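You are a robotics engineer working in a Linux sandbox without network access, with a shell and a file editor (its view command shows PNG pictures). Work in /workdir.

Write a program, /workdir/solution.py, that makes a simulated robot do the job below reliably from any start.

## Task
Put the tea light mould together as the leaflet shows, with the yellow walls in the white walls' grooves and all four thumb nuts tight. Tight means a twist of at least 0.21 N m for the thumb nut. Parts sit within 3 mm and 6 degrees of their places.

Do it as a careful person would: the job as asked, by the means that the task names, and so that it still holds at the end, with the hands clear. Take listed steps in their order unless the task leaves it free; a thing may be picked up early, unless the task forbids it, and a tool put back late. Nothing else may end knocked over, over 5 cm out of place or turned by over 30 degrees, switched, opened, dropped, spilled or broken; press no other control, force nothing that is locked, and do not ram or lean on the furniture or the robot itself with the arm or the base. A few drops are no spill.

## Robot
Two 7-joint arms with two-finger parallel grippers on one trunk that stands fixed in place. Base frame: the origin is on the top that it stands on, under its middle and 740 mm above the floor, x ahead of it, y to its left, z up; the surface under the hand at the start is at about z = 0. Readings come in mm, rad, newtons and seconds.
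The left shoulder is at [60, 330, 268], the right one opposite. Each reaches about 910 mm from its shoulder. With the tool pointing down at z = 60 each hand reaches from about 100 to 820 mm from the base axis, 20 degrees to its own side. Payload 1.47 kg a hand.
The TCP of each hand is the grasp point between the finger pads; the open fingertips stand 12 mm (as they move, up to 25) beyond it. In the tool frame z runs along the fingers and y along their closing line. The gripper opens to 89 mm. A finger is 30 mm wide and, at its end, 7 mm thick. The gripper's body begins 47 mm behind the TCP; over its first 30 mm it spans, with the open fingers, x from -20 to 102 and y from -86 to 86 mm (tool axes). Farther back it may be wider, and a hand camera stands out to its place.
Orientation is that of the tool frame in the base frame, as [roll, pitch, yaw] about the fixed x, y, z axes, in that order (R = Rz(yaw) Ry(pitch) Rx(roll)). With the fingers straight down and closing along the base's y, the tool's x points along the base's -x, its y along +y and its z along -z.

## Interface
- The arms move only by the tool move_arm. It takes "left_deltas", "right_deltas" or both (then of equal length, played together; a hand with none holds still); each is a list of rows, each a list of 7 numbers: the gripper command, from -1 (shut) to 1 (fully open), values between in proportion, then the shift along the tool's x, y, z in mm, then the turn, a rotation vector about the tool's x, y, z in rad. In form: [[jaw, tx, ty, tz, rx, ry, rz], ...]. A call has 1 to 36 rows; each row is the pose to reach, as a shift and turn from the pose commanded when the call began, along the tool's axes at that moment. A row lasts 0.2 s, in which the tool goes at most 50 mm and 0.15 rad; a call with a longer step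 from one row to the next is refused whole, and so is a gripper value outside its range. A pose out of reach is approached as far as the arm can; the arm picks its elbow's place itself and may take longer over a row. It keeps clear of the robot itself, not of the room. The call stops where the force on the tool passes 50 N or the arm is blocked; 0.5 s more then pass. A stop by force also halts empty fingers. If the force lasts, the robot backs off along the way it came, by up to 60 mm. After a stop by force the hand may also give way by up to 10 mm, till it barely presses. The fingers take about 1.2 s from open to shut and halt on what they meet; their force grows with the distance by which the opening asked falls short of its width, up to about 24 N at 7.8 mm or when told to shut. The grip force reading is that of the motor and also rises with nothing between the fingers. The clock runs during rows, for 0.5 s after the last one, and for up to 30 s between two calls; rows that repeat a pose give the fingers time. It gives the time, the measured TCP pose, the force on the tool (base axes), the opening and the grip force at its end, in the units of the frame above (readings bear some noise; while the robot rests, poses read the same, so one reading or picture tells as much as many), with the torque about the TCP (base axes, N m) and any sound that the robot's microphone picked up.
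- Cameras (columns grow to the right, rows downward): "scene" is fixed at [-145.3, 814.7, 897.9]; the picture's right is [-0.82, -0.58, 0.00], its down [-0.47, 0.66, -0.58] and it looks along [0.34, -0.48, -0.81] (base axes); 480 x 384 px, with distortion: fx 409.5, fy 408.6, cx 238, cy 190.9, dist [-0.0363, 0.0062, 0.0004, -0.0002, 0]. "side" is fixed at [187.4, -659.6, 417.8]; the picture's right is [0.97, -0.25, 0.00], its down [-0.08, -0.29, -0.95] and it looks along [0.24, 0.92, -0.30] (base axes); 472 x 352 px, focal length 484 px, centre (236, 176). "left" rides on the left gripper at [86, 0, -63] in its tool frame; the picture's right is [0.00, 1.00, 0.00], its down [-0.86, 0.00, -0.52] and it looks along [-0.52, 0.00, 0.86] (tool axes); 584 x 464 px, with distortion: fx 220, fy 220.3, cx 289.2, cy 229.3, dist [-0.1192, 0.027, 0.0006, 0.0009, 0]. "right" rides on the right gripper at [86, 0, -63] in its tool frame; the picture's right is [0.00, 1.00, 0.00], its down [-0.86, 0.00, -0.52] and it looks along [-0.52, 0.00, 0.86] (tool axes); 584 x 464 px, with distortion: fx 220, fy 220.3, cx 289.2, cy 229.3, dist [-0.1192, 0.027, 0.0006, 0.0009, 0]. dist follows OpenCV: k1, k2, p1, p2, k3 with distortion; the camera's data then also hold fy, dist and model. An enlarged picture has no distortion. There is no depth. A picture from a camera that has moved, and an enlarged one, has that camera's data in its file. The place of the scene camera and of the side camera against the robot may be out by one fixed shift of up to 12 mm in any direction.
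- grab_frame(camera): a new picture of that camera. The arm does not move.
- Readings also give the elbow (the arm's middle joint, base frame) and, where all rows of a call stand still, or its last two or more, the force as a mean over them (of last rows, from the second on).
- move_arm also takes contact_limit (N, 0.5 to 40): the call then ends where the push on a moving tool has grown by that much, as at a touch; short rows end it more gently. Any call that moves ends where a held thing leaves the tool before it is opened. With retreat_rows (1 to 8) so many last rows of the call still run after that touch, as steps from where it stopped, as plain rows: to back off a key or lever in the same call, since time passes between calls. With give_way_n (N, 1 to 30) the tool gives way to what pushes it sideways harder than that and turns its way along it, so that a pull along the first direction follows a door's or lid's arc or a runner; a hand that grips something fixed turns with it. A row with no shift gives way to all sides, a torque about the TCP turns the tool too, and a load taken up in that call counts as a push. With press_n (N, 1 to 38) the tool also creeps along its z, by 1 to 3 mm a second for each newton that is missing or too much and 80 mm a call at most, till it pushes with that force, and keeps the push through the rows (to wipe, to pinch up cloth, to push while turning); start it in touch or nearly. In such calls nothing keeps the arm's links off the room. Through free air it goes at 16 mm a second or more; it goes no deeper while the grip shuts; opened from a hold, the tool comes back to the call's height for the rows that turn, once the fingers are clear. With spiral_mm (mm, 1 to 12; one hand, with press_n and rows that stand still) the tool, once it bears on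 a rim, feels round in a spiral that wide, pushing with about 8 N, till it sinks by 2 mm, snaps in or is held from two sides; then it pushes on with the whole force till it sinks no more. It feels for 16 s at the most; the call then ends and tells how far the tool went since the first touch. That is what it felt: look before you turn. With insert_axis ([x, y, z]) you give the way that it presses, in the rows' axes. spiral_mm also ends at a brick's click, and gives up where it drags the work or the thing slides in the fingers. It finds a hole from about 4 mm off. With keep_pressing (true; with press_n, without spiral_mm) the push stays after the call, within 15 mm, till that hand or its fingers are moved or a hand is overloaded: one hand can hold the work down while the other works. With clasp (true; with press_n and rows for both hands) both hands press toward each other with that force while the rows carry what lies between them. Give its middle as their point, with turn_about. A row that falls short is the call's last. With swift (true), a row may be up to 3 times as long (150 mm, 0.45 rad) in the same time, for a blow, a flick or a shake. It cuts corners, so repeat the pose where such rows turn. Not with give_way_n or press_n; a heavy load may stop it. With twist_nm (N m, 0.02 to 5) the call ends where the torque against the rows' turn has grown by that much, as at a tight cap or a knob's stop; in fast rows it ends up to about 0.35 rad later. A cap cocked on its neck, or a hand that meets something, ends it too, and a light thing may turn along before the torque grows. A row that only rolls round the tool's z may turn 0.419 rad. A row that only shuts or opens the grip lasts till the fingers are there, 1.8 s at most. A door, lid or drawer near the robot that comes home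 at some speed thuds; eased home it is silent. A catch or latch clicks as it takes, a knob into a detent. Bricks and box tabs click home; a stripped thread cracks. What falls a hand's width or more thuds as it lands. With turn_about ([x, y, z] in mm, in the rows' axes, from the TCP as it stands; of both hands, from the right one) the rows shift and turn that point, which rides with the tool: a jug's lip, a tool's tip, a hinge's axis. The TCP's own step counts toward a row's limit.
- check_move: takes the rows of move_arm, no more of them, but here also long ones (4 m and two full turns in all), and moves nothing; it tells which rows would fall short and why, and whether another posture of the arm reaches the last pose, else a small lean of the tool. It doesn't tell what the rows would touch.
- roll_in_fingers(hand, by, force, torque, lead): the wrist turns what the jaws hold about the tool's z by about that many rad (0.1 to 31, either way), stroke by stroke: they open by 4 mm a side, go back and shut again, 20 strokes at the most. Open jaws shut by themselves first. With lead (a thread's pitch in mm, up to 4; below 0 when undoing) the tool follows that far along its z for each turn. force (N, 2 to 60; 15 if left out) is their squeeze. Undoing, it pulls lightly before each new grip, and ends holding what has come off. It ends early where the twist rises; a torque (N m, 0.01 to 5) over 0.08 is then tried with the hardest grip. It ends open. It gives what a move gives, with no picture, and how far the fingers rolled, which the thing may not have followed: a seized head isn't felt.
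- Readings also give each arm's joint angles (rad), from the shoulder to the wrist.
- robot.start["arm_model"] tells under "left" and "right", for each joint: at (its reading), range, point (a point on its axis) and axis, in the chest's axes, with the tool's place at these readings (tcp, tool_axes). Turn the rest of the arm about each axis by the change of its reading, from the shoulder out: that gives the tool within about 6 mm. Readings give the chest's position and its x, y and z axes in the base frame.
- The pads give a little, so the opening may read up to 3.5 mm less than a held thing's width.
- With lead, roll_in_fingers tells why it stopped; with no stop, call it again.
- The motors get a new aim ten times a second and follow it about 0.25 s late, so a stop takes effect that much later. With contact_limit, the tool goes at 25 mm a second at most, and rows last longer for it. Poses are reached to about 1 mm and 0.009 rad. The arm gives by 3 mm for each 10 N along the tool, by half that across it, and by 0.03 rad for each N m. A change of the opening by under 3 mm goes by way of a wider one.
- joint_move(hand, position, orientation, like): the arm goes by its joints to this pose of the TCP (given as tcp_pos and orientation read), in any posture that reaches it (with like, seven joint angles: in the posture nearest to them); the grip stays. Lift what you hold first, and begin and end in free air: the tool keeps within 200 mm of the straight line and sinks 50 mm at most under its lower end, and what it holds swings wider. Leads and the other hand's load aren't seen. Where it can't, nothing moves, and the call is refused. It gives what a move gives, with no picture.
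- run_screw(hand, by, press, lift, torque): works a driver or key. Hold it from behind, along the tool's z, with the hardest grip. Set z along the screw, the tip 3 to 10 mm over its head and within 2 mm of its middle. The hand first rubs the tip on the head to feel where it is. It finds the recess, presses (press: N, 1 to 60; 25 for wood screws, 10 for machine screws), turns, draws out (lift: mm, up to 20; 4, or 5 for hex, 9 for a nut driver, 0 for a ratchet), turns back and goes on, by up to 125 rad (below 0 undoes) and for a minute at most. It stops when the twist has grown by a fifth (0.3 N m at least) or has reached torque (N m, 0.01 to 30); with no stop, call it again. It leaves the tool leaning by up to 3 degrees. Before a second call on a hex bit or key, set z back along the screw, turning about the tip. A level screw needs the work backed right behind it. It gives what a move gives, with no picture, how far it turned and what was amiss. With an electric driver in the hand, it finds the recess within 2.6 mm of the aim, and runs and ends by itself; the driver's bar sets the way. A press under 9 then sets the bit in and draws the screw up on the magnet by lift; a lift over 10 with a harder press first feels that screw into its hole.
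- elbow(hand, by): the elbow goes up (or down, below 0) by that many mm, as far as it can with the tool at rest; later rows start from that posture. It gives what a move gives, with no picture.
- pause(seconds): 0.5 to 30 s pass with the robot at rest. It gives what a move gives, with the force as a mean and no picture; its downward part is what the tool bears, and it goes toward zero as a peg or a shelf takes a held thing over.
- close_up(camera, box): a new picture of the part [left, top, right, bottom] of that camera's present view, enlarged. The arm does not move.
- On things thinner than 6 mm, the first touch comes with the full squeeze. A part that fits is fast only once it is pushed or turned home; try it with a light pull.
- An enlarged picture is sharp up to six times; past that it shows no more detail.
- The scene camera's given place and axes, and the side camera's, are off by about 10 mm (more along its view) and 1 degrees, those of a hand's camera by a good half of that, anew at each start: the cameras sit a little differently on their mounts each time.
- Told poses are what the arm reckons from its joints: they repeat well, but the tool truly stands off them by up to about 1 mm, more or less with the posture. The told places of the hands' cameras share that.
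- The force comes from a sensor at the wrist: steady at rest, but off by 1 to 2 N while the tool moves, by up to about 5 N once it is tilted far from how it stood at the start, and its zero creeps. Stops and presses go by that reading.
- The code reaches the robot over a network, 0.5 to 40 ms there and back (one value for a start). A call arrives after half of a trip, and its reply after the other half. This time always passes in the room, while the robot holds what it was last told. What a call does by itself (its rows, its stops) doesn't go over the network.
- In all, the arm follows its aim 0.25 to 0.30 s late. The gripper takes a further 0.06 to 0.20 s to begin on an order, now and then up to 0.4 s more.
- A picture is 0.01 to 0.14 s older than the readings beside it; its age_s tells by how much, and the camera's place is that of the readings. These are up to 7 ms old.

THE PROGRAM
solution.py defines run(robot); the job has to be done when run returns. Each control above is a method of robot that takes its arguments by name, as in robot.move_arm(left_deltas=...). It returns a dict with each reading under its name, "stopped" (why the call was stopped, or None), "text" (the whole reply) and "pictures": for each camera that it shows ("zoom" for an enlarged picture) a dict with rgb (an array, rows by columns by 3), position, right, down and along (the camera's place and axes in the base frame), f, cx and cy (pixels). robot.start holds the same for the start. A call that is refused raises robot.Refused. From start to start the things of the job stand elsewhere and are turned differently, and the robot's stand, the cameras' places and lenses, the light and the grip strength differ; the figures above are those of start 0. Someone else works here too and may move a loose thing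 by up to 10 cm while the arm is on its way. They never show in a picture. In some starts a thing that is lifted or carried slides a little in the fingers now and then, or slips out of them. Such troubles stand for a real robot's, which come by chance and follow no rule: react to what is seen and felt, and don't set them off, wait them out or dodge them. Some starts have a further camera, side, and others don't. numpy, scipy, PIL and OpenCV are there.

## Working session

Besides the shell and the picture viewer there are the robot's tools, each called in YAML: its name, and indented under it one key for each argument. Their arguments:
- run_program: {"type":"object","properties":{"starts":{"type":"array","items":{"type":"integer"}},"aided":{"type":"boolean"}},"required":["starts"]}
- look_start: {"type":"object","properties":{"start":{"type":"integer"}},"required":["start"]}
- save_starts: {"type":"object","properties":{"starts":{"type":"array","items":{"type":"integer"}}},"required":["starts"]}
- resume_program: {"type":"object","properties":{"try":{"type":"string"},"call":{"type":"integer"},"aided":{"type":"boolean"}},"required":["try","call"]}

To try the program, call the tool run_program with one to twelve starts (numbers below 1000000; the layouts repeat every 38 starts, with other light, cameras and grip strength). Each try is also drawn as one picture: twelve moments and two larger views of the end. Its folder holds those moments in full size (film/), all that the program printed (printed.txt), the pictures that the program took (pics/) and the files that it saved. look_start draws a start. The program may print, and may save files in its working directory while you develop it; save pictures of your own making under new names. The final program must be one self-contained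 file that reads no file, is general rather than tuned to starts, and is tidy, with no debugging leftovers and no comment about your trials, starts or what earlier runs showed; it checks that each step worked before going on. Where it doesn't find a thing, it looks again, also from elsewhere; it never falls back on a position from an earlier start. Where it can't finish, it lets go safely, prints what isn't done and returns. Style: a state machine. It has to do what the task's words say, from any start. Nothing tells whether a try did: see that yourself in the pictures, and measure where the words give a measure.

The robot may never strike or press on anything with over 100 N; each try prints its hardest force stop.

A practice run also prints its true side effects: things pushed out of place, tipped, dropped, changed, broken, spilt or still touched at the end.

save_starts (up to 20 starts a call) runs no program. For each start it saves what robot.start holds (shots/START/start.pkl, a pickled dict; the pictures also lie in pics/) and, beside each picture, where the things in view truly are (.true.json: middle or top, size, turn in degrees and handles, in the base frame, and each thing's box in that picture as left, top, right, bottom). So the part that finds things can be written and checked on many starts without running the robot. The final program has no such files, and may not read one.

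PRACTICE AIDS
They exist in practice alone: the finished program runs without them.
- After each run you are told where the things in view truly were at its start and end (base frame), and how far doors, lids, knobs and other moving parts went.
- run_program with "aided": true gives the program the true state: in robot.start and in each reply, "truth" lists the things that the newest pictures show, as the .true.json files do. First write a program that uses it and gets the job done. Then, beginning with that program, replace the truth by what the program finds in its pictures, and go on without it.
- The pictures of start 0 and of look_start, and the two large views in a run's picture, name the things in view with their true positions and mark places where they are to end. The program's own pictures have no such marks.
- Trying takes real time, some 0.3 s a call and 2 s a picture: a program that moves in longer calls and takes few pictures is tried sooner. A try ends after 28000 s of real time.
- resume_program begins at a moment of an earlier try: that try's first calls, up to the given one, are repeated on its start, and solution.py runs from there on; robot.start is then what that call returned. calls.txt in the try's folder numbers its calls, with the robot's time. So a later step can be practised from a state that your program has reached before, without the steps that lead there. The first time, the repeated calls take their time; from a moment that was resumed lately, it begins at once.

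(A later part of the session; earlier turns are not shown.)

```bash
    """A picture from a hand's camera, with the pose and opening of that hand."""

    def __init__(self, picture, hand):
        super().__init__(picture)
        self.hand = hand
        self.tool = frame(camera_pose(picture)[:3, :3] @ hand.told_mount[:3, :3].T, hand.tool[:3, 3])
        self.fingers = gripper(round(hand.opening), False)
        self.rgb = cv2.GaussianBlur(picture["rgb"].astype(np.float32), (0, 0), 0.7)
        self._tints = {}

    @property
    def camera(self):
        return self.tool @ self.hand.mount

    def blockers(self, things, margin=1.5):
        return [(self.fingers, self.tool, 2.0 if self.hand.calibrated else 7.0)] + [(*t, margin) for t in things]

    def sees(self, points, things):
        camera = self.camera
        seen = self.shows(apply(inverse(camera), points))
        for shape, pose, margin in self.blockers(things):
            seen[seen] = ~shape.hides(pose, camera[:3, 3], points[seen], margin)
        return seen

    def values(self, image, points):
        return sample(image, self.pixels(apply(inverse(self.camera), points))[None])[0]

    @functools.cached_property
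    def colour(self):
        return (log_colour(cv2.GaussianBlur(self.rgb, (0, 0), 0.6)) - self.hand.table_colour).astype(np.float32)

    def tint(self, which):
        """How well each pixel agrees with the tint, from 0 to 1."""
        if which not in self._tints:
            red, blue, light = cv2.split(self.colour)
            grey = ramp(red, 0.05, 0.12) * ramp(red, 0.42, 0.32) * ramp(blue, -0.08, 0.0) * ramp(blue, 0.42, 0.3)
            self._tints[which] = {
                BLUE: lambda: ramp(blue, 0.25, 0.42) * ramp(red, 0.25, 0.1),
                PINK: lambda: ramp(red, 0.36, 0.56) * ramp(blue, 0.0, 0.2),
                YELLOW: lambda: ramp(blue, -0.3, -0.6),
                PALE: lambda: grey * ramp(light, -0.5, -0.1),
                METAL: lambda: grey * ramp(light, -0.7, -0.3),
                DARK: lambda: ramp(light, -0.05, -0.35) * ramp(red + blue, 0.05, 0.17) * ramp(blue, 0.45, 0.3),
                NOT_TABLE: lambda: np.maximum(ramp(np.hypot(red, blue), 0.1, 0.2), ramp(light, 0.55, 0.8)),
                HOLE: lambda: light * 3,
            }[which]().astype(np.float32)
        return self._tints[which]


# ----------------------------------------------------------------------------
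# Fitting a shape to the edges in pictures
# ----------------------------------------------------------------------------

class EdgeMatches:
    """For each visible edge point of a shape, the few likeliest picture edges across it."""

    def __init__(self, view, shape, camera, pose, things, reach, only):
        points, tangents, outward, tints, outline = shape.visible_edges(
            pose, camera[:3, 3], view.blockers(things))
        seen_as = inverse(camera) @ pose
        keep = view.shows(apply(seen_as, points), 4)
        if only is not None:
            keep &= (tints == only) & outline
        self.view, self.points, self.count = view, points[keep], int(keep.sum())
        if not self.count:
            return
        tints, self.outline = tints[keep], outline[keep]
        self.tints = tints
        self.pixels = view.pixels(apply(seen_as, self.points))
        along = unit(view.pixels(apply(seen_as, self.points + 0.1 * tangents[keep])) - self.pixels)
        self.across = np.c_[along[:, 1], -along[:, 0]]
        outside = view.pixels(apply(seen_as, self.points + 0.1 * outward[keep])) - self.pixels
        self.across *= np.where(np.sum(self.across * outside, axis=1) < 0, -1, 1)[:, None]
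        self.scale = view.focal[0] / apply(seen_as, self.points)[:, 2]
        self._find_edges(along, tints, reach)

    def _find_edges(self, along, tints, reach, choices=4, flank=3):
        span = int(min(reach * self.scale.max(), 120)) + flank + 3
        steps = np.arange(-span, span + 1.0)
        grid = self.pixels[:, None] + steps[None, :, None] * self.across[:, None]
        slides = [k * along[:, None] for k in (-2, -1, 0, 1, 2)]
        profile = np.mean([sample(self.view.rgb, grid + slide) for slide in slides], axis=0)
        slope = np.linalg.norm(np.gradient(profile, axis=1), axis=2)
        contrast = slope / (profile.mean(axis=2) + 25)
        tinted = np.zeros(slope.shape)
        for tint in set(tints):
            tinted[tints == tint] = sample(self.view.tint(tint), grid[tints == tint])
        inner, outer = np.roll(tinted, flank, axis=1), np.roll(tinted, -flank, axis=1)
        agrees = np.where(self.outline[:, None], np.maximum(inner - outer, 0.45 * np.minimum(inner, outer)),
                          0.7 * np.minimum(inner, outer))
        agrees = np.where((tints == HOLE)[:, None], inner - outer, agrees)
        before, after = np.roll(slope, 1, axis=1), np.roll(slope, -1, axis=1)
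        usable = (slope > before) & (slope >= after) & (abs(steps) <= span - flank)
        usable &= ((grid > 1) & (grid < self.view.size - 2)).all(axis=2)
        weight = usable * (0.08 + 0.92 * np.clip(agrees, 0, 1)) * contrast ** 2 / (contrast ** 2 + 0.022 ** 2)
        where = steps + 0.5 * (before - after) / np.minimum(before - 2 * slope + after, -1e-6)
        best = np.argsort(-weight, axis=1)[:, :choices]
        self.weights = np.take_along_axis(weight, best, axis=1)
        self.offsets = np.take_along_axis(where, best, axis=1) / self.scale[:, None]

    def moved(self, camera, pose):
        """How far each point has moved across its edge under other poses, in mm."""
        pixels = self.view.pixels(apply(inverse(camera) @ pose, self.points))
        return np.sum((pixels - self.pixels) * self.across, axis=1) / self.scale


class Fit:
    """Finds the parameters with which `model(parameters, view)` -> (camera, pose) explains the edges.

    `spread` is how far each parameter is expected to be off, and `reach` how far (mm) an edge may be.
    """

    def __init__(self, views, shape, model, spread, reach, things=(), only=None, explore=True):
        self.spread = np.asarray(spread, float)
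        self.parameters = np.zeros(len(spread))
        self.support, self.score, self.count = 0.0, 0.0, 0
        self.doubt = self.spread
        for stage in range(3):
            self.matches = [EdgeMatches(v, shape, *model(self.parameters, v), things, reach, only) for v in views]
            self.matches = [m for m in self.matches if m.count]
            if sum(m.count for m in self.matches) < 10:
                return
            self._improve(model, reach, explore and stage < 2 and reach > 1.5)
            reach = max(reach / 3, 1.0)

    def _improve(self, model, reach, explore):
        offsets = np.vstack([m.offsets for m in self.matches])
        weights = np.vstack([m.weights for m in self.matches])
        finest = np.maximum(0.3, 0.7 / np.concatenate([m.scale for m in self.matches]))[:, None]
        probes = np.diag(self.spread) * 0.01
        slopes = np.array([np.concatenate([m.moved(*model(self.parameters + probe, m.view)) for m in self.matches])
                           for probe in probes]).T / 0.01
        start, step = self.parameters / self.spread, np.zeros(len(self.spread))

        def agreement(steps, width):
            misses = offsets - (steps @ slopes.T)[..., None]
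            return weights * np.exp(-0.5 * (misses / np.maximum(width, finest)) ** 2), misses

        widths = [reach / 2, reach / 3, reach / 5, reach / 8]
        if explore:
            rng = np.random.default_rng(0)
            size = min(1.0, reach / np.abs(slopes).mean(axis=0).max() / 2)
            for shrink in (1.0, 0.5, 0.25):
                trials = step + size * shrink * np.vstack([0 * step, rng.normal(size=(300, len(step)))])
                scores = agreement(trials, reach * shrink / 5)[0].max(axis=2).mean(axis=1)
                step = trials[np.argmax(scores - 0.004 * np.sum((start + trials) ** 2, axis=1))]
            widths = [reach / 10]
        rows = np.arange(len(offsets))
        for width in 2 * widths[:1] + widths + 4 * [0.0]:
            fits, misses = agreement(step, width)
            best = fits.argmax(axis=1)
            trust = fits[rows, best] / (1.5 * finest[:, 0]) ** 2
            normal = slopes.T @ (slopes * trust[:, None]) + np.eye(len(step))
            step = step + np.linalg.solve(normal, slopes.T @ (trust * misses[rows, best]) - start - step)
        self.parameters = self.parameters + step * self.spread
        self.doubt = np.sqrt(np.diag(np.linalg.inv(normal))) * self.spread
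        found = agreement(step, 1.7 * finest)[0].max(axis=1)
        telling = np.concatenate([m.outline for m in self.matches])
        self.count, self.score = int(telling.sum()), float(found.mean())
        self.support = float(np.mean(found[telling] > 0.15)) if self.count else 0.0


def fit_pose(views, shape, pose, spread, reach, things=(), axes=None, only=None):
    """Refines a pose; `spread` is for shifts and turns about `axes` (the base's if left out)."""
    pivot = frame(None if axes is None else axes[:3, :3], pose[:3, 3])
    rest = inverse(pivot) @ pose
    fit = Fit(views, shape, lambda x, view: (view.camera, pivot @ nudge(x) @ rest), spread, reach, things, only)
    fit.pose = pivot @ nudge(fit.parameters) @ rest
    return fit


def tint_share(views, shape, pose, tint, things=()):
    """How much of the shape's middle shows the tint, and how much of it is in sight at all."""
    middle = shape.ball[0]
    inner = shape.skin[::max(1, len(shape.skin) // 40)] - middle
    points = apply(pose, middle + np.vstack([0.75 * inner, 0.5 * inner]))
    shares, sight = [], 0.0
    for view in views:
        seen = view.sees(points, things)
        if seen.any():
            shares.append(view.values(view.tint(tint), points[seen]))
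            sight = max(sight, seen.mean())
    return (float(np.concatenate(shares).mean()), sight) if shares else (0.0, 0.0)


# ----------------------------------------------------------------------------
# Searching the table for a flat outline at a known height
# ----------------------------------------------------------------------------

class Pattern:
    """Points that should show a tint, points that should not, and edge points with their normals."""

    def __init__(self, tint, height, inside, outside, edges, normals, yaws):
        self.tint, self.height, self.yaws = tint, height, yaws
        self.inside, self.outside, self.edges, self.normals = map(np.array, (inside, outside, edges, normals))

    @classmethod
    def of_outline(cls, outline, tint, height):
        ahead = np.roll(outline, -1, axis=0)
        edges, normals = [], []
        for a, b in zip(outline, ahead):
            count = 1 if len(outline) > 4 else int(np.clip(np.linalg.norm(b - a) / 7, 4, 9))
            edges += [a + (b - a) * part for part in (np.arange(count) + 0.5) / count]
            normals += [unit(np.array([b[1] - a[1], a[0] - b[0]]))] * count
        edges, normals = np.array(edges), np.array(normals)
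        extent = outline.max(axis=0)
        inside = edges * (1 - np.minimum(5, 0.45 * extent) / extent)
        turns = 1 if len(outline) > 4 else int(np.clip(extent[0], 30, 90))
        return cls(tint, height, inside, edges + 6 * normals, edges, normals, np.arange(turns) * math.pi / turns)


class TopMap:
    """The pictures of several views, laid over each other on a level plane."""

    def __init__(self, views, height, tint, things, area, cell=2.0):
        self.corner, self.cell = np.array(area[0], float), cell
        counts = (np.ceil((np.array(area[1]) - self.corner) / cell / 3) * 3).astype(int)
        x, y = np.meshgrid(*(self.corner[k] + cell * np.arange(counts[k]) for k in (0, 1)))
        plane = np.dstack([x, y, np.full(x.shape, height)])
        coarse = plane[1::3, 1::3]
        total, self.fill, self.tensor = np.zeros(x.shape), np.zeros(x.shape), np.zeros((*x.shape, 3))
        for view in views:
            seen = view.sees(coarse.reshape(-1, 3), things).reshape(coarse.shape[:2])
            points = apply(inverse(view.camera), plane)
            steepness = (view.camera[2, 3] - height) / np.linalg.norm(points, axis=2)
            weight = np.kron(seen, np.ones((3, 3))) * steepness ** 4
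            pixels = view.pixels(points)
            rgb = sample(view.rgb, pixels)
            gx, gy = (cv2.Sobel(rgb, -1, *order) / (8 * (rgb.mean(axis=2, keepdims=True) + 25))
                      for order in ((1, 0), (0, 1)))
            tensor = np.dstack([(gx * gx).sum(axis=2), (gx * gy).sum(axis=2), (gy * gy).sum(axis=2)])
            tensor /= tensor[..., :1] + tensor[..., 2:] + 0.07 ** 2
            self.tensor += tensor * weight[..., None]
            self.fill += sample(view.tint(tint), pixels) * weight
            total += weight
        self.seen = total > 0.02
        self.fill = np.where(self.seen, self.fill / np.maximum(total, 1e-6), 0.5)
        self.tensor = np.where(self.seen[..., None], self.tensor / np.maximum(total, 1e-6)[..., None], (0.3, 0, 0.3))

    def at(self, layer, points):
        cells = np.clip(np.rint((points - self.corner) / self.cell).astype(int), 0, np.array(layer.shape[1::-1]) - 1)
        return layer[cells[..., 1], cells[..., 0]]

    def matches(self, pattern, limit, spacing):
        """The best placings of the pattern, as upright poses at height zero."""
        rows, columns = np.nonzero(cv2.dilate((self.seen & (self.fill > 0.6)).astype(np.uint8), np.ones((5, 5))))
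        centres = np.c_[columns, rows] * self.cell + self.corner
        found = []
        for yaw in pattern.yaws:
            turn = upright(0, 0, 0, yaw)[:2, :2].T
            spots = centres
            for points in (pattern.inside[::5], pattern.inside):
                inside = self.at(self.fill, spots[:, None] + points @ turn).mean(axis=1)
                spots, inside = spots[inside > 0.55], inside[inside > 0.55]
            outside = self.at(self.fill, spots[:, None] + pattern.outside @ turn).mean(axis=1)
            spots, score = spots[outside < 0.8], (inside * (1 - 0.7 * outside))[outside < 0.8]
            nx, ny = (pattern.normals @ turn).T
            edges = self.at(self.tensor, spots[:, None] + pattern.edges @ turn)
            score = score * np.sum(edges * np.c_[nx * nx, 2 * nx * ny, ny * ny], axis=2).mean(axis=1)
            found.append(np.c_[spots, np.full(len(spots), yaw), score][score > 0.12])
        found, poses = np.vstack(found), []
        while len(found) and len(poses) < limit:
            x, y, yaw, _ = found[found[:, 3].argmax()]
            poses.append(upright(x, y, 0, yaw))
            local = (found[:, :2] - (x, y)) @ poses[-1][:2, :2]
            found = found[(np.abs(local) > spacing).any(axis=1)]
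        return poses
EOF
cat > src/d_world.py <<'EOF'


# ----------------------------------------------------------------------------
# What is where
# ----------------------------------------------------------------------------

TABLE_AREA = ((-80, -720), (760, 900))
LYING = (4, 4, 1, 0.002, 0.002, 0.04)


class Part:
    def __init__(self, kind, pose):
        self.kind, self.pose = kind, pose
        self.seat = None        # index into kind.seats, once it is on the mould
        self.on_plate = None    # its pose in the plate's frame there
        self.failures = 0


class World:
    def __init__(self, hands):
        self.robot_parts = [(TRUNK, np.eye(4))] + [(ARM_BASE, shift(*h.shoulder[:2])) for h in hands]
        self.scenery = []
        self.rest = []
        self.plate = None
        self.parts = []

    def things(self, *without):
        """Every known shape with its pose, but for the given parts or PLATE."""
        things = self.robot_parts + self.scenery + self.rest
        if self.plate is not None and PLATE not in without:
            things.append((PLATE, self.plate))
        return things + [(p.kind.shape, p.pose) for p in self.parts if p not in without]

    def clearance(self, movers, without=(), enough=20.0):
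        things = self.things(*without)
        return min(separation(*mover, *thing, enough) for mover in movers for thing in things)

    def loose(self, kind=None):
        return [p for p in self.parts if p.seat is None and kind in (None, p.kind)]

    def open_seats(self, kind):
        taken = [p.seat for p in self.parts if p.kind is kind]
        return [i for i in range(len(kind.seats)) if i not in taken]

    def missing(self, kind):
        return len(kind.seats) - sum(p.kind is kind for p in self.parts)

    def move_plate(self, pose):
        if self.plate is not None and abs(wrap(yaw_of(pose) - yaw_of(self.plate))) > math.pi / 2:
            pose = pose @ upright(0, 0, 0, math.pi)
        self.plate = pose
        for part in self.parts:
            if part.seat is not None:
                part.pose = pose @ part.on_plate

    def nearest_views(self, views, pose, count=2):
        views = [v for v in views if v.sees(pose[None, :3, 3] + UP * 60, []).all()] or views
        return sorted(views, key=lambda v: gap(v.camera, pose))[:count]

    def find_plate(self, views):
        things = self.robot_parts + self.scenery
        pattern = Pattern.of_outline(rectangle(232, 112), BLUE, MAT_TOP)
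        if any(p.kind is LONG_WALL and p.seat is not None for p in self.parts):
            pattern = Pattern.of_outline(rectangle(250, 140), NOT_TABLE, PLATE_TOP)
        for pose in TopMap(views, pattern.height, pattern.tint, things, TABLE_AREA, 3.0).matches(pattern, 3, 40):
            on_it = [(p.kind.shape, pose @ p.on_plate) for p in self.parts if p.seat is not None]
            fit = fit_pose(self.nearest_views(views, pose, 1), PLATE, pose, (4, 4, 3, 0.005, 0.005, 0.03), 8,
                           things + on_it)
            if fit.support > 0.5 and fit.count > 60:
                self.move_plate(upright(*fit.pose[:2, 3], 0, yaw_of(fit.pose)))
                return True
        return False

    def find_scenery(self, views):
        """The standing leaflets and the clock face, which the hands have to keep clear of."""
        self.scenery = []
        foot = np.linspace(-200, 200, 15)
        ends = [(x, y) for x in (-6, 0, 6, 12) for y in (-226, 226)]
        leaflet = Pattern(PALE, 0.0, [(8, y) for y in foot], [(-8, y) for y in foot] + ends,
                          [(0, y) for y in foot], [(-1, 0)] * len(foot), np.arange(-24, 25) * 0.02)
        clock = Pattern.of_outline(polygon(110, 32), NOT_TABLE, 52.0)
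        for shape, pattern, spacing in ((LEAFLET, leaflet, (12, 25)), (CLOCK, clock, 30)):
            top = TopMap(views, pattern.height, pattern.tint, self.things(), TABLE_AREA, 3.0)
            fits = [fit_pose(self.nearest_views(views, pose), shape, pose, (6, 12, 1, 0.003, 0.003, 0.015), 20,
                             self.things()) for pose in top.matches(pattern, 14 if shape is LEAFLET else 3, spacing)]
            for fit in sorted(fits, key=lambda f: -f.score * math.sqrt(f.count)):
                new = all(separation(shape, fit.pose, *thing, 1.0) > 0 for thing in self.scenery)
                if new and fit.support > 0.7 and fit.score > 0.45 and fit.count > 25:
                    self.scenery.append((shape, upright(*fit.pose[:2, 3], 0, yaw_of(fit.pose))))

    def find_parts(self, views, kind, area=TABLE_AREA):
        """Adds the missing parts of this kind that the views show."""
        for level in (REST_TOP, 0.0) if kind is BAR else (0.0,):
            if not self.missing(kind):
                return
            pattern = Pattern.of_outline(kind.outline, kind.tint, level + kind.height)
            top = TopMap(views, pattern.height, kind.tint, self.things(), area)
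            found = []
            for pose in top.matches(pattern, self.missing(kind) + 4, (kind.length * 0.6, kind.width * 0.6)):
                pose = pose @ shift(z=level + kind.height / 2)
                fit = self.fit_part(self.nearest_views(views, pose), kind, pose, LYING, 6)
                if fit:
                    found.append(fit)
            for fit in sorted(found, key=lambda f: -f.score):
                if self.missing(kind) and self.clearance([(kind.shape, fit.pose @ shift(z=5))]) > -3:
                    self.parts.append(Part(kind, fit.pose))

    def fit_part(self, views, kind, pose, spread, reach, part=None):
        """The fit of a part near the pose, or None where the pictures do not bear it out."""
        things = self.things(part)
        fit = fit_pose(views, kind.shape, pose, spread, reach, things)
        share, _ = tint_share(views, kind.shape, fit.pose, kind.tint, things)
        if fit.support < 0.6 or fit.count < 14 or share < 0.6:
            return None
        if kind is LONG_WALL and groove_side(views, fit.pose, things) < 0:
            fit = fit_pose(views, kind.shape, fit.pose @ upright(0, 0, 0, math.pi), spread, 1.5, things)
        return fit

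    def note_rest(self):
        bars = [p for p in self.loose(BAR) if p.pose[2, 3] > REST_TOP]
        if len(bars) == 2 and gap(bars[0].pose, bars[1].pose) < 100:
            middle = (bars[0].pose[:2, 3] + bars[1].pose[:2, 3]) / 2
            self.rest = [(BAR_REST, upright(*middle, 0, yaw_of(bars[0].pose)))]


def groove_side(views, pose, things):
    """Positive if the notches in the long wall's top are on its +y side."""
    verdict = 0.0
    for view, x, side in itertools.product(views, (GROOVE_X, -GROOVE_X), (1, -1)):
        points = apply(pose, [(x + dx, side * 7.6, 20.1) for dx in (-3, 0, 3, -13, 14, -18)])
        if view.sees(points, things).all():
            colours = view.values(view.colour, points)
            change = np.abs(colours[:3].mean(axis=0) - np.median(colours[3:], axis=0)) @ (2, 2, 1)
            verdict += side * change * view.focal[0] / np.linalg.norm(points[1] - view.camera[:3, 3])
    return verdict
EOF
cat > src/e_hand.py <<'EOF'


# ----------------------------------------------------------------------------
# An arm with its gripper and camera
# ----------------------------------------------------------------------------

FINGERS_DOWN = frame(np.diag([1.0, -1.0, -1.0]))
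ROW_SHIFT, ROW_TURN, MAX_ROWS = 46.0, 0.138, 36


def tool_pose(x, y, z, yaw, lean=0.0):
    """Fingers down with the camera toward `yaw`; a positive lean swings them toward the camera."""
    return upright(x, y, z, yaw) @ FINGERS_DOWN @ nudge((0, 0, 0, 0, lean, 0))


def heading(tool):
    """The yaw of a tool pose, taken from its closing line."""
    return math.atan2(tool[0, 1], -tool[1, 1])


def between(a, b, part):
    step = inverse(a) @ b
    return a @ nudge(np.r_[step[:3, 3], turn_of(step)] * part)


def eased(count):
    """Fractions of a way for about that many rows, with half steps at both ends."""
    steps = np.r_[0.5, np.ones(count - 1), 0.5] if count > 1 else np.ones(1)
    return np.cumsum(steps) / steps.sum()


class Hand:
    def __init__(self, robot, name):
        self.robot, self.name = robot, name
        model, picture = robot.start["arm_model"][name], robot.start["pictures"][name]
        self.shoulder = np.add(model["point"][0], robot.start["chest position"])
        self.side = math.copysign(1, self.shoulder[1])
        self.roll_sign = -math.copysign(1, np.dot(model["axis"][6], np.array(model["tool_axes"])[:, 2]))
        self.read(robot.start)
        self.aim = self.tool
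        self.jaw = 2 * self.opening / FULL_OPENING - 1
        self.lens = Lens(picture)
        self.told_mount = inverse(self.tool) @ camera_pose(picture)
        self.mount, self.calibrated = self.told_mount, False
        self.table_colour = table_colour(picture["rgb"])

    def read(self, reply):
        turn = Rotation.from_euler("xyz", reply[self.name + "_orientation"]).as_matrix()
        self.tool = frame(turn, reply[self.name + "_tcp_pos"])
        self.opening = reply[self.name + "_width"]
        self.force = np.array(reply[self.name + "_force"])
        self.torque = np.array(reply[self.name + "_torque"])
        self.joints = reply[self.name + "_joint angles"]

    def set_opening(self, opening):
        """Sets the opening that the next rows ask for."""
        self.jaw = float(np.clip(2 * opening / FULL_OPENING - 1, -1, 1))

    # --- reach ---

    def bearing(self, tool):
        return math.atan2(tool[1, 3] - self.shoulder[1], tool[0, 3] - self.shoulder[0])

    def roll(self, tool):
        """The tool's yaw against the arm's bearing: about the angle of the last joint."""
        return wrap(heading(tool) - self.bearing(tool))

    def present_roll(self):
        joint = self.roll_sign * self.joints[6]
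        return joint + wrap(self.roll(self.aim) - joint)

    def strain(self, tool):
        """0 for a pose that is easy to reach, more near the arm's limits, infinite beyond them."""
        wrist = tool[:3, 3] - WRIST_BACK * tool[:3, 2] - self.shoulder
        along = wrist @ tool[:3, 2]
        stretch = math.hypot(math.sqrt(wrist @ wrist - along ** 2) - WRIST_OFFSET, along)
        roll = abs(self.roll(tool))
        if not 100 < stretch < 643 or roll > 3.02 or abs(self.bearing(tool)) > 2.6:
            return math.inf
        return max(0, 160 - stretch) / 8 + max(0, stretch - 560) / 12 + max(0, roll - 2.5) * 6

    def sweep(self, start, start_roll, goal, lift=0.0, round_shoulder=False):
        """Poses from start to goal that turn the tool the way round that the last joint allows."""
        ends = [start, goal]
        leans = [upright(0, 0, 0, -heading(t)) @ frame(t[:3, :3]) for t in ends]
        radii = [np.linalg.norm(t[:2, 3] - self.shoulder[:2]) for t in ends]

        def pose_at(part):
            mix = np.array([1 - part, part])
            place = shift(*mix @ [t[:3, 3] for t in ends])
            if round_shoulder:
                bearing = mix @ [self.bearing(t) for t in ends]
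                place[:2, 3] = self.shoulder[:2] + mix @ radii * np.array([math.cos(bearing), math.sin(bearing)])
            place[2, 3] += lift * min(1.0, 4 * part, 4 * (1 - part))
            yaw = self.bearing(place) + mix @ (start_roll, self.roll(goal))
            return place @ upright(0, 0, 0, yaw) @ between(*leans, part)

        parts = np.linspace(0, 1, 41)
        fine = [pose_at(part) for part in parts]
        steps = [inverse(a) @ b for a, b in zip(fine, fine[1:])]
        rows = np.r_[0, np.cumsum([max(np.linalg.norm(s[:3, 3]) / ROW_SHIFT, np.linalg.norm(turn_of(s)) / ROW_TURN,
                                       1e-6) for s in steps])]
        return [pose_at(np.interp(part * rows[-1], rows, parts)) for part in eased(math.ceil(rows[-1]))]

    def rows(self, poses, start=None):
        rows, back, turn = [], inverse(self.aim if start is None else start), np.zeros(3)
        for pose in poses:
            step = back @ pose
            options = [turn_of(step) + k * 2 * math.pi * unit(turn_of(step)) for k in (0, -1, 1)]
            turn = min(options, key=lambda option: np.linalg.norm(option - turn))
            rows.append([self.jaw, *map(float, step[:3, 3]), *map(float, turn)])
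        return rows

    def can_follow(self, poses):
        try:
            reply = self.robot.check_move(**{self.name + "_deltas": self.rows(poses)})
        except self.robot.Refused:
            return False
        return "fall short" not in reply["text"]

    # --- motion ---

    def follow(self, poses, **options):
        """Goes through the poses; returns why the robot stopped, or None."""
        for first in range(0, len(poses), MAX_ROWS):
            leg = poses[first:first + MAX_ROWS]
            reply = self.robot.move_arm(**{self.name + "_deltas": self.rows(leg)}, **options)
            self.update(reply, leg[-1])
            if reply["stopped"]:
                return reply["stopped"]
        return None

    def update(self, reply, asked=None):
        """Keeps `aim`, the pose that the robot was last commanded, in step with the readings."""
        self.read(reply)
        unloaded = self.tool
        if np.linalg.norm(self.force) > 5:
            unloaded = self.tool @ shift(*-(self.force @ self.tool[:3, :3]) * (0.15, 0.15, 0.3))
        miss = None if asked is None or reply["stopped"] else inverse(asked) @ unloaded
        if miss is not None and np.linalg.norm(miss[:3, 3]) < 2.5 and np.linalg.norm(turn_of(miss)) < 0.02:
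            self.aim = between(asked, unloaded, 0.25)
        else:
            self.aim = unloaded

    def line(self, goal, step=ROW_SHIFT, hold=0, **options):
        way = inverse(self.aim) @ goal
        count = math.ceil(max(np.linalg.norm(way[:3, 3]) / step, np.linalg.norm(turn_of(way)) / ROW_TURN, 1e-6))
        return self.follow([between(self.aim, goal, part) for part in eased(count)] + [goal] * hold, **options)

    def grip(self, opening):
        self.set_opening(opening)
        self.follow([self.aim])

    def pause(self, seconds=0.5):
        self.update(self.robot.pause(seconds=seconds), self.aim)

    # --- pictures ---

    def picture(self):
        return View(self.robot.grab_frame(camera=self.name)["pictures"][self.name], self)

    def close_up(self, shape, pose, margin):
        """An enlarged picture of the place where the shape is expected."""
        points = apply(inverse(self.tool @ self.mount) @ pose, shape.skin)
        points = points[self.lens.shows(points)]
        if not len(points):
            return self.picture()
        pixels = self.lens.pixels(points)
        pad = margin * self.lens.focal[0] / np.median(points[:, 2])
        low, high = pixels.min(axis=0) - pad, pixels.max(axis=0) + pad
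        half = np.maximum((high - low) / 2, self.lens.size / 12)
        box = np.r_[np.maximum((low + high) / 2 - half, 0), np.minimum((low + high) / 2 + half, self.lens.size)]
        return View(self.robot.close_up(camera=self.name, box=box.tolist())["pictures"]["zoom"], self)
EOF
python3 -c "
import pickle;s=pickle.load(open('/workdir/shots/0/start.pkl','rb'));print(s['arm_model']['left']['tool_axes'])"
```

```text
[[-1.0, -0.002, -0.0019], [-0.002, 1.0, 0.001], [0.0019, 0.001, -1.0]]
```

```bash
cd /workdir; wc -l src/*; tail -5 src/e_hand.py; ls runs
```

```text
   20 src/0_head.py
  199 src/a_geometry.py
  122 src/b_parts.py
  324 src/c_vision.py
  135 src/d_world.py
  173 src/e_hand.py
  973 total
        pad = margin * self.lens.focal[0] / np.median(points[:, 2])
        low, high = pixels.min(axis=0) - pad, pixels.max(axis=0) + pad
        half = np.maximum((high - low) / 2, self.lens.size / 12)
        box = np.r_[np.maximum((low + high) / 2 - half, 0), np.minimum((low + high) / 2 + half, self.lens.size)]
        return View(self.robot.close_up(camera=self.name, box=box.tolist())["pictures"]["zoom"], self)
003_start0
004_start0
005_start1
005_start4
006_start15
007_start20
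008_start20
```

```bash
cd /workdir && ls -la . src dev && wc -l src/* && cat src/0_head.py src/a_geometry.py src/b_parts.py
```

```text
.:
total 40
drwxr-xr-x  9 agent agent 4096 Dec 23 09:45 .
drwxr-xr-x 22 root  root  4096 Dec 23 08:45 ..
drwxr-xr-x  2 agent agent 4096 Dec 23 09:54 dev
drwxr-xr-x  2 agent agent 4096 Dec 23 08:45 pics
drwxr-xr-x  9 agent agent 4096 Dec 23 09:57 runs
drwxr-xr-x 40 agent agent 4096 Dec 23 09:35 shots
-rw-r--r--  1 agent agent 2935 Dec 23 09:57 solution.py
drwxr-xr-x  2 agent agent 4096 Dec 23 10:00 src
drwxr-xr-x  3 agent agent 4096 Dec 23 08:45 start0
drwxr-xr-x  2 agent agent 4096 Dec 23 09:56 tmp

dev:
total 44
drwxr-xr-x 2 agent agent 4096 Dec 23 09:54 .
drwxr-xr-x 9 agent agent 4096 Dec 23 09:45 ..
-rw-r--r-- 1 agent agent 1277 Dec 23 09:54 colstat.py
-rw-r--r-- 1 agent agent  353 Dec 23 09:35 common.py
-rw-r--r-- 1 agent agent 4404 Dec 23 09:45 dims.py
-rw-r--r-- 1 agent agent 1876 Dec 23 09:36 lib0.py
-rw-r--r-- 1 agent agent 1622 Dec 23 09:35 maps.py
-rw-r--r-- 1 agent agent  772 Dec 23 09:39 mont.py
-rw-r--r-- 1 agent agent 1693 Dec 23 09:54 ov.py
-rw-r--r-- 1 agent agent 1376 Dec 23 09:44 rect.py

src:
total 68
drwxr-xr-x 2 agent agent  4096 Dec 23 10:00 .
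drwxr-xr-x 9 agent agent  4096 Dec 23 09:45 ..
-rw-r--r-- 1 agent agent   658 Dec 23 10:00 0_head.py
-rw-r--r-- 1 agent agent  8511 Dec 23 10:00 a_geometry.py
-rw-r--r-- 1 agent agent  5756 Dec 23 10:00 b_parts.py
-rw-r--r-- 1 agent agent 16943 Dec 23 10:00 c_vision.py
-rw-r--r-- 1 agent agent  7014 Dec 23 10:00 d_world.py
-rw-r--r-- 1 agent agent  7940 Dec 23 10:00 e_hand.py
   20 src/0_head.py
  199 src/a_geometry.py
  122 src/b_parts.py
  324 src/c_vision.py
  135 src/d_world.py
  173 src/e_hand.py
  973 total
"""Puts the tea light mould together: cores, long walls, short walls, clamp bars, thumb nuts.

The hand cameras find everything by fitting models of the parts to edges in the pictures.  A state
machine takes one part at a time from the table to its seat and checks each step by sight and feel.
Lengths are in millimetres, angles in radians.
"""

import functools
import itertools
import math

import cv2
import numpy as np
from scipy.spatial import ConvexHull
from scipy.spatial.transform import Rotation

# What a surface looks like.  HOLE marks the rim of a hole, which is darker inside.
BLUE, PINK, YELLOW, PALE, DARK, METAL, NOT_TABLE, HOLE = range(8)


# ----------------------------------------------------------------------------
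# Rigid transforms (4 x 4 matrices, millimetres)
# ----------------------------------------------------------------------------

def frame(rotation=None, origin=(0, 0, 0)):
    pose = np.eye(4)
    if rotation is not None:
        pose[:3, :3] = rotation
    pose[:3, 3] = origin
    return pose


def shift(x=0.0, y=0.0, z=0.0):
    return frame(None, (x, y, z))


def upright(x, y, z, yaw=0.0):
    c, s = math.cos(yaw), math.sin(yaw)
    return frame([[c, -s, 0], [s, c, 0], [0, 0, 1]], (x, y, z))


def nudge(step):
    """The transform of a shift (step[:3]) and a rotation vector (step[3:6])."""
    return frame(cv2.Rodrigues(np.asarray(step[3:6], float))[0], step[:3])


def inverse(pose):
    return frame(pose[:3, :3].T, -pose[:3, :3].T @ pose[:3, 3])


def apply(pose, points):
    return np.asarray(points, float) @ pose[:3, :3].T + pose[:3, 3]


def turn_of(pose):
    return Rotation.from_matrix(pose[:3, :3]).as_rotvec()


def yaw_of(pose):
    return math.atan2(pose[1, 0], pose[0, 0])


def wrap(angle, period=2 * math.pi):
    return (angle + period / 2) % period - period / 2


def unit(vectors):
    return vectors / np.maximum(np.linalg.norm(vectors, axis=-1, keepdims=True), 1e-12)


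def gap(a, b):
    """Horizontal distance between two poses."""
    return float(np.linalg.norm(a[:2, 3] - b[:2, 3]))


# ----------------------------------------------------------------------------
# Shapes: convex solids that hide things, and the edges that a camera can see
# ----------------------------------------------------------------------------

UP = np.array([0.0, 0.0, 1.0])


def rectangle(length, width):
    return np.array([[1, -1], [1, 1], [-1, 1], [-1, -1]]) * (length / 2, width / 2)


def polygon(radius, sides, centre=(0, 0), phase=0.0):
    angles = phase + np.arange(sides) * 2 * math.pi / sides
    return np.c_[np.cos(angles), np.sin(angles)] * radius + centre


class Shape:
    """Edge samples carry the normals of the two faces that meet there and the tint of the solid."""

    def __init__(self):
        self.solids = []
        self.corners = np.zeros((0, 3))
        self._samples = []
        self._hulls = []

    def edge(self, a, b, face1, face2, tint, step, bevel=0.0, outline_only=False):
        a, b = np.asarray(a, float), np.asarray(b, float)
        count = max(1, int(round(np.linalg.norm(b - a) / step)))
        for part in (np.arange(count) + 0.5) / count:
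            self._samples.append([*(a + (b - a) * part), *unit(b - a), *face1, *face2,
                                  tint, bevel, outline_only])

    def solid(self, points):
        points = np.asarray(points, float)
        self._hulls.append(ConvexHull(points))
        self.solids.append(np.unique(self._hulls[-1].equations.round(5), axis=0))
        self.corners = np.vstack([self.corners, points])
        return self

    def post(self, centre, radius, low, high):
        return self.solid([[*p, z] for p in polygon(radius * 1.03, 12, centre) for z in (low, high)])

    def block(self, x, y, z):
        return self.solid(list(itertools.product(x, y, z)))

    def prism(self, outline, low, high, tint, step=4.0, bevel=0.0, smooth=False):
        """An upright prism; with a bevel, the outline and heights are those of its inner core."""
        outline = np.asarray(outline, float)
        ahead = np.roll(outline, -1, axis=0)
        along = unit(ahead - outline)
        sides = np.c_[along[:, 1], -along[:, 0], np.zeros(len(outline))]
        for i, (a, b) in enumerate(zip(outline, ahead)):
            self.edge([*a, high], [*b, high], UP, sides[i], tint, step, bevel)
            self.edge([*a, low], [*b, low], -UP, sides[i], tint, step, bevel)
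            if np.cross(sides[i - 1], sides[i])[2] > 0:
                self.edge([*a, low], [*a, high], sides[i - 1], sides[i], tint, step, bevel, smooth)
        outer = outline + bevel * (sides + np.roll(sides, 1, axis=0))[:, :2]
        return self.solid([[*p, z] for p in outer for z in (low - bevel, high + bevel)])

    def hole(self, centre, radius, height, facing=1):
        for way in polygon(1.0, 16):
            point, along = np.r_[centre + radius * way, height], np.array([-way[1], way[0], 0])
            self.edge(point - 0.01 * along, point + 0.01 * along, facing * UP, np.r_[-way, 0], HOLE, 1.0)
        return self

    def samples(self):
        return np.array(self._samples, float)

    def skin(self):
        """Points along the edges of the solids, for measuring clearances."""
        points = [self.corners]
        for hull in self._hulls:
            for face, beside in enumerate(hull.neighbors):
                for k, other in enumerate(beside):
                    if other > face and hull.equations[face, :3] @ hull.equations[other, :3] < 0.999:
                        a, b = hull.points[np.delete(hull.simplices[face], k)]
                        points.append(np.linspace(a, b, 2 + int(np.linalg.norm(b - a) / 7))[1:-1])
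        return np.vstack(points)

    def ball(self):
        middle = (self.corners.min(axis=0) + self.corners.max(axis=0)) / 2
        return middle, np.linalg.norm(self.corners - middle, axis=1).max()

    def hides(self, pose, eye, points, margin=0.0):
        """Which of the points lie behind (or in) this shape as seen from the eye."""
        back = inverse(pose)
        start, rays = apply(back, eye), apply(back, points) - apply(back, eye)
        hidden = np.zeros(len(rays), bool)
        for planes in self.solids:
            room = margin - planes[:, 3] - planes[:, :3] @ start
            rate = rays @ planes[:, :3].T
            with np.errstate(divide="ignore", invalid="ignore"):
                crossing = room / rate
            enter = np.where(rate < 0, crossing, 0.0).max(axis=1)
            leave = np.where(rate >= 0, crossing, 1.0).min(axis=1)
            hidden |= np.maximum(enter, 0.0) < np.minimum(leave, 1.0)
        return hidden

    def depth(self, pose, points):
        """Roughly how far each point is outside the shape (negative inside)."""
        local = apply(inverse(pose), points)
        return np.min([(local @ p[:, :3].T + p[:, 3]).max(axis=1) for p in self.solids], axis=0)

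    def visible_edges(self, pose, eye, others=()):
        """Edge points, tangents and outward normals (own frame), tints, and which are outlines."""
        table = self.samples
        own_eye = apply(inverse(pose), eye)
        sight = unit(own_eye - table[:, 0:3])
        front1 = np.sum(sight * table[:, 6:9], axis=1)
        front2 = np.sum(sight * table[:, 9:12], axis=1)
        outline = (front1 > 0) != (front2 > 0)
        crease = (front1 > 0.08) & (front2 > 0.08) & (table[:, 14] == 0)
        rim = table[:, 12] == HOLE
        keep = np.where(rim, front1 > 0.2, outline | crease)
        table, sight, outline, rim = table[keep], sight[keep], outline[keep], rim[keep]
        middle = unit(table[:, 6:9] + table[:, 9:12])
        across = unit(np.cross(table[:, 3:6], sight))
        across *= np.where(np.sum(across * middle, axis=1) < 0, -1.0, 1.0)[:, None]
        outward = np.where(rim[:, None], table[:, 9:12], np.where(outline[:, None], across, middle))
        points = table[:, 0:3] + outward * table[:, 13:14]
        clear = np.where(rim[:, None], table[:, 6:9], outward) * (0.3 + 0.5 * table[:, 13:14])
        seen = ~self.hides(np.eye(4), own_eye, points + clear)
        for shape, place, margin in others:
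            seen &= ~shape.hides(place, eye, apply(pose, points), margin)
        tints = table[:, 12].astype(int)
        return points[seen], table[seen, 3:6], outward[seen], tints[seen], (outline | rim)[seen]


def separation(shape, pose, other, place, enough):
    """A lower bound on the distance between two shapes, worked out only up to `enough`."""
    nearest = enough
    for (one, at), (two, to) in itertools.permutations([(shape, pose), (other, place)]):
        middle, radius = two.ball
        if np.linalg.norm(apply(to, middle) - apply(at, one.ball[0])) > radius + one.ball[1] + enough:
            break
        points = apply(inverse(to) @ at, one.skin)
        inside = (points > two.corners.min(axis=0) - enough) & (points < two.corners.max(axis=0) + enough)
        points = points[inside.all(axis=1)]
        if len(points):
            nearest = min(nearest, two.depth(np.eye(4), points).min())
    return nearest


# ----------------------------------------------------------------------------
# The kit, the other things on the table, and the gripper
# ----------------------------------------------------------------------------

PLATE_TOP, MAT_TOP, PIN_TOP, STUD_TOP = 12.0, 18.0, 25.0, 77.0
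STUD_X, STUD_Y, PIN_X, GROOVE_X = 92.0, 38.0, 34.0, 77.0
WALL_TOP = MAT_TOP + 40.0
BAR_TOP = WALL_TOP + 8.0
STUDS = [(i * STUD_X, j * STUD_Y) for i, j in ((1, 1), (-1, -1), (1, -1), (-1, 1))]
REST_TOP = 12.0


def plate_shape():
    shape = Shape().prism(rectangle(248.4, 138.4), 0.8, PLATE_TOP - 0.8, METAL, 6.0, bevel=0.8)
    shape.prism(rectangle(231.0, 110.8), PLATE_TOP + 0.5, MAT_TOP - 0.5, BLUE, 4.0, bevel=0.5)
    for stud in STUDS:
        shape.prism(polygon(3.0, 20, stud), MAT_TOP, STUD_TOP - 1.5, METAL, 5.0, smooth=True)
    for side in (1, -1):
        shape.post((side * PIN_X, 0), 3.0, MAT_TOP, PIN_TOP)
    return shape


def long_wall_shape():
    """The grooves are on the +y side."""
    outline = [(110, -10), (110, 10)]
    for x in (GROOVE_X, -GROOVE_X):
        outline += [(x + 6.8, 10), (x + 6.8, 5.2), (x - 6.8, 5.2), (x - 6.8, 10)]
    shape = Shape().prism(outline + [(-110, 10), (-110, -10)], -20, 20, PALE, 4.0)
    for x, side in itertools.product((STUD_X, -STUD_X), (1, -1)):
        shape.hole((x, 0), 3.7, 20 * side, side)
    return shape


def bar_shape():
    shape = Shape().prism(rectangle(104, 36), -4, 4, METAL, 3.0)
    for x, side in itertools.product((STUD_Y, -STUD_Y), (1, -1)):
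        shape.hole((x, 0), 3.7, 4 * side, side)
    return shape


def nut_shape():
    shape = Shape().prism(polygon(13.75, 36), -7.5, 7.5, DARK, 3.0, smooth=True)
    return shape.hole((0, 0), 3.1, 7.5).hole((0, 0), 3.1, -7.5, -1)


def leaflet_shape():
    """A board that leans away along +x from its foot at x = 0."""
    shape, top = Shape(), np.array([160.0, 0, 265])
    front = unit(np.array([-265.0, 0, 160]))
    shape.edge((0, -210, 0), (0, 210, 0), front, -front, PALE, 10.0)
    for side in (1, -1):
        shape.edge((0, 210 * side, 0), top + (0, 210 * side, 0), front, -front, PALE, 10.0)
    return shape.solid([(x, y, z) for x, z in ((0, 0), (160, 265), (193, 0)) for y in (210, -210)])


class Kind:
    """A kind of part.  Its frame is at its middle, z up, and the fingers close along its y."""

    def __init__(self, name, shape, size, tint, seats, entry, tip_height, symmetry):
        self.name, self.shape, self.tint, self.seats = name, shape, tint, seats
        self.length, self.width, self.height = size
        self.entry = entry              # height at which its underside first meets the mould
        self.tip_height = tip_height    # of the fingertips over its underside
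        self.symmetry = symmetry        # turns about z that leave it the same; None if round

    @property
    def outline(self):
        if self.symmetry is None:
            return polygon(self.width / 2, 16)
        return rectangle(self.length, self.width)


PLATE = plate_shape()
CORE = Kind("mould core", Shape().prism(polygon(19.5, 40), -9, 9, PINK, 3.0, bevel=0.5, smooth=True),
            (40, 40, 19), PINK, [upright(s * PIN_X, 0, MAT_TOP + 9.5) for s in (1, -1)],
            PIN_TOP, 3.5, None)
LONG_WALL = Kind("long wall", long_wall_shape(), (220, 20, 40), PALE,
                 [upright(0, -STUD_Y, MAT_TOP + 20), upright(0, STUD_Y, MAT_TOP + 20, math.pi)],
                 STUD_TOP, 16.0, (0,))
SHORT_WALL = Kind("short wall", Shape().prism(rectangle(62.6, 9.6), -18.8, 18.8, YELLOW, 2.5, bevel=1.2),
                  (65, 12, 40), YELLOW, [upright(s * GROOVE_X, 0, MAT_TOP + 20, math.pi / 2) for s in (1, -1)],
                  WALL_TOP, 16.0, (0, math.pi))
BAR = Kind("clamp bar", bar_shape(), (104, 36, 8), METAL,
           [upright(s * STUD_X, 0, WALL_TOP + 4, math.pi / 2) for s in (1, -1)], STUD_TOP, 1.5, (0, math.pi))
NUT = Kind("thumb nut", nut_shape(), (27.5, 27.5, 15), DARK, [upright(x, y, BAR_TOP + 7.5) for x, y in STUDS],
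           STUD_TOP, 3.0, None)
LEAFLET_ORDER = (CORE, LONG_WALL, SHORT_WALL, BAR, NUT)

LEAFLET = leaflet_shape()
CLOCK = Shape().prism(polygon(110, 48), 40, 52, NOT_TABLE, 15.0, smooth=True).post((0, 0), 71, 0, 40)
BAR_REST = Shape().block((-27, 27), (-60, 60), (0, REST_TOP))
ARM_BASE = (Shape().post((0, 0), 65, 0, 12).post((0, 0), 49, 0, 160).post((0, 0), 85, 160, 340)
            .block((-110, 0), (-35, 35), (0, 60)))
TRUNK = (Shape().post((0, 0), 52, 0, 75).block((-115, 68), (-30, 30), (70, 105))
         .solid([(x + dx, y, z) for x, z in ((0, 100), (-110, 760)) for dx in (-25, 25) for y in (-25, 25)]))

FULL_OPENING = 89.0
WRIST_BACK, WRIST_OFFSET = 247.0, 76.0


def fingertip(opening):
    """How far the fingertips stand beyond the TCP; they swing out on links as they close."""
    return math.sqrt(54.7 ** 2 - (opening / 2 - 9) ** 2) - 29.7


@functools.lru_cache(maxsize=None)
def gripper(opening, with_camera=True):
    shape, half, tip = Shape(), opening / 2, fingertip(opening)
    for s in (1, -1):
        shape.block((-16, 16), (s * half, s * (half + 7.5)), (tip - 39, tip))
        shape.block((-9.5, 9.5), (s * half, s * (half + 14)), (tip - 40, tip - 9))
        shape.block((-14, 14), (s * min(half, 25), s * (half + 18)), (-47, tip - 36))
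        links = ((half + 5, tip - 40), (half + 18, tip - 40), (min(half + 49, 88), tip - 58),
                 (min(half + 49, 88), tip - 76), (45, -85))
        shape.solid([(x, s * y, z) for x in (-8, 8) for y, z in links])
    shape.solid([(s * x, y, z) for s in (1, -1) for x, z in ((24, -43), (34, -140)) for y in (-50, 50)])
    if with_camera:
        shape.block((-52, -25), (-18, 18), (-108, -68)).block((60, 106), (-24, 24), (-95, -52))
        shape.post((0, 0), 50, -300, -140)
    return shape
```

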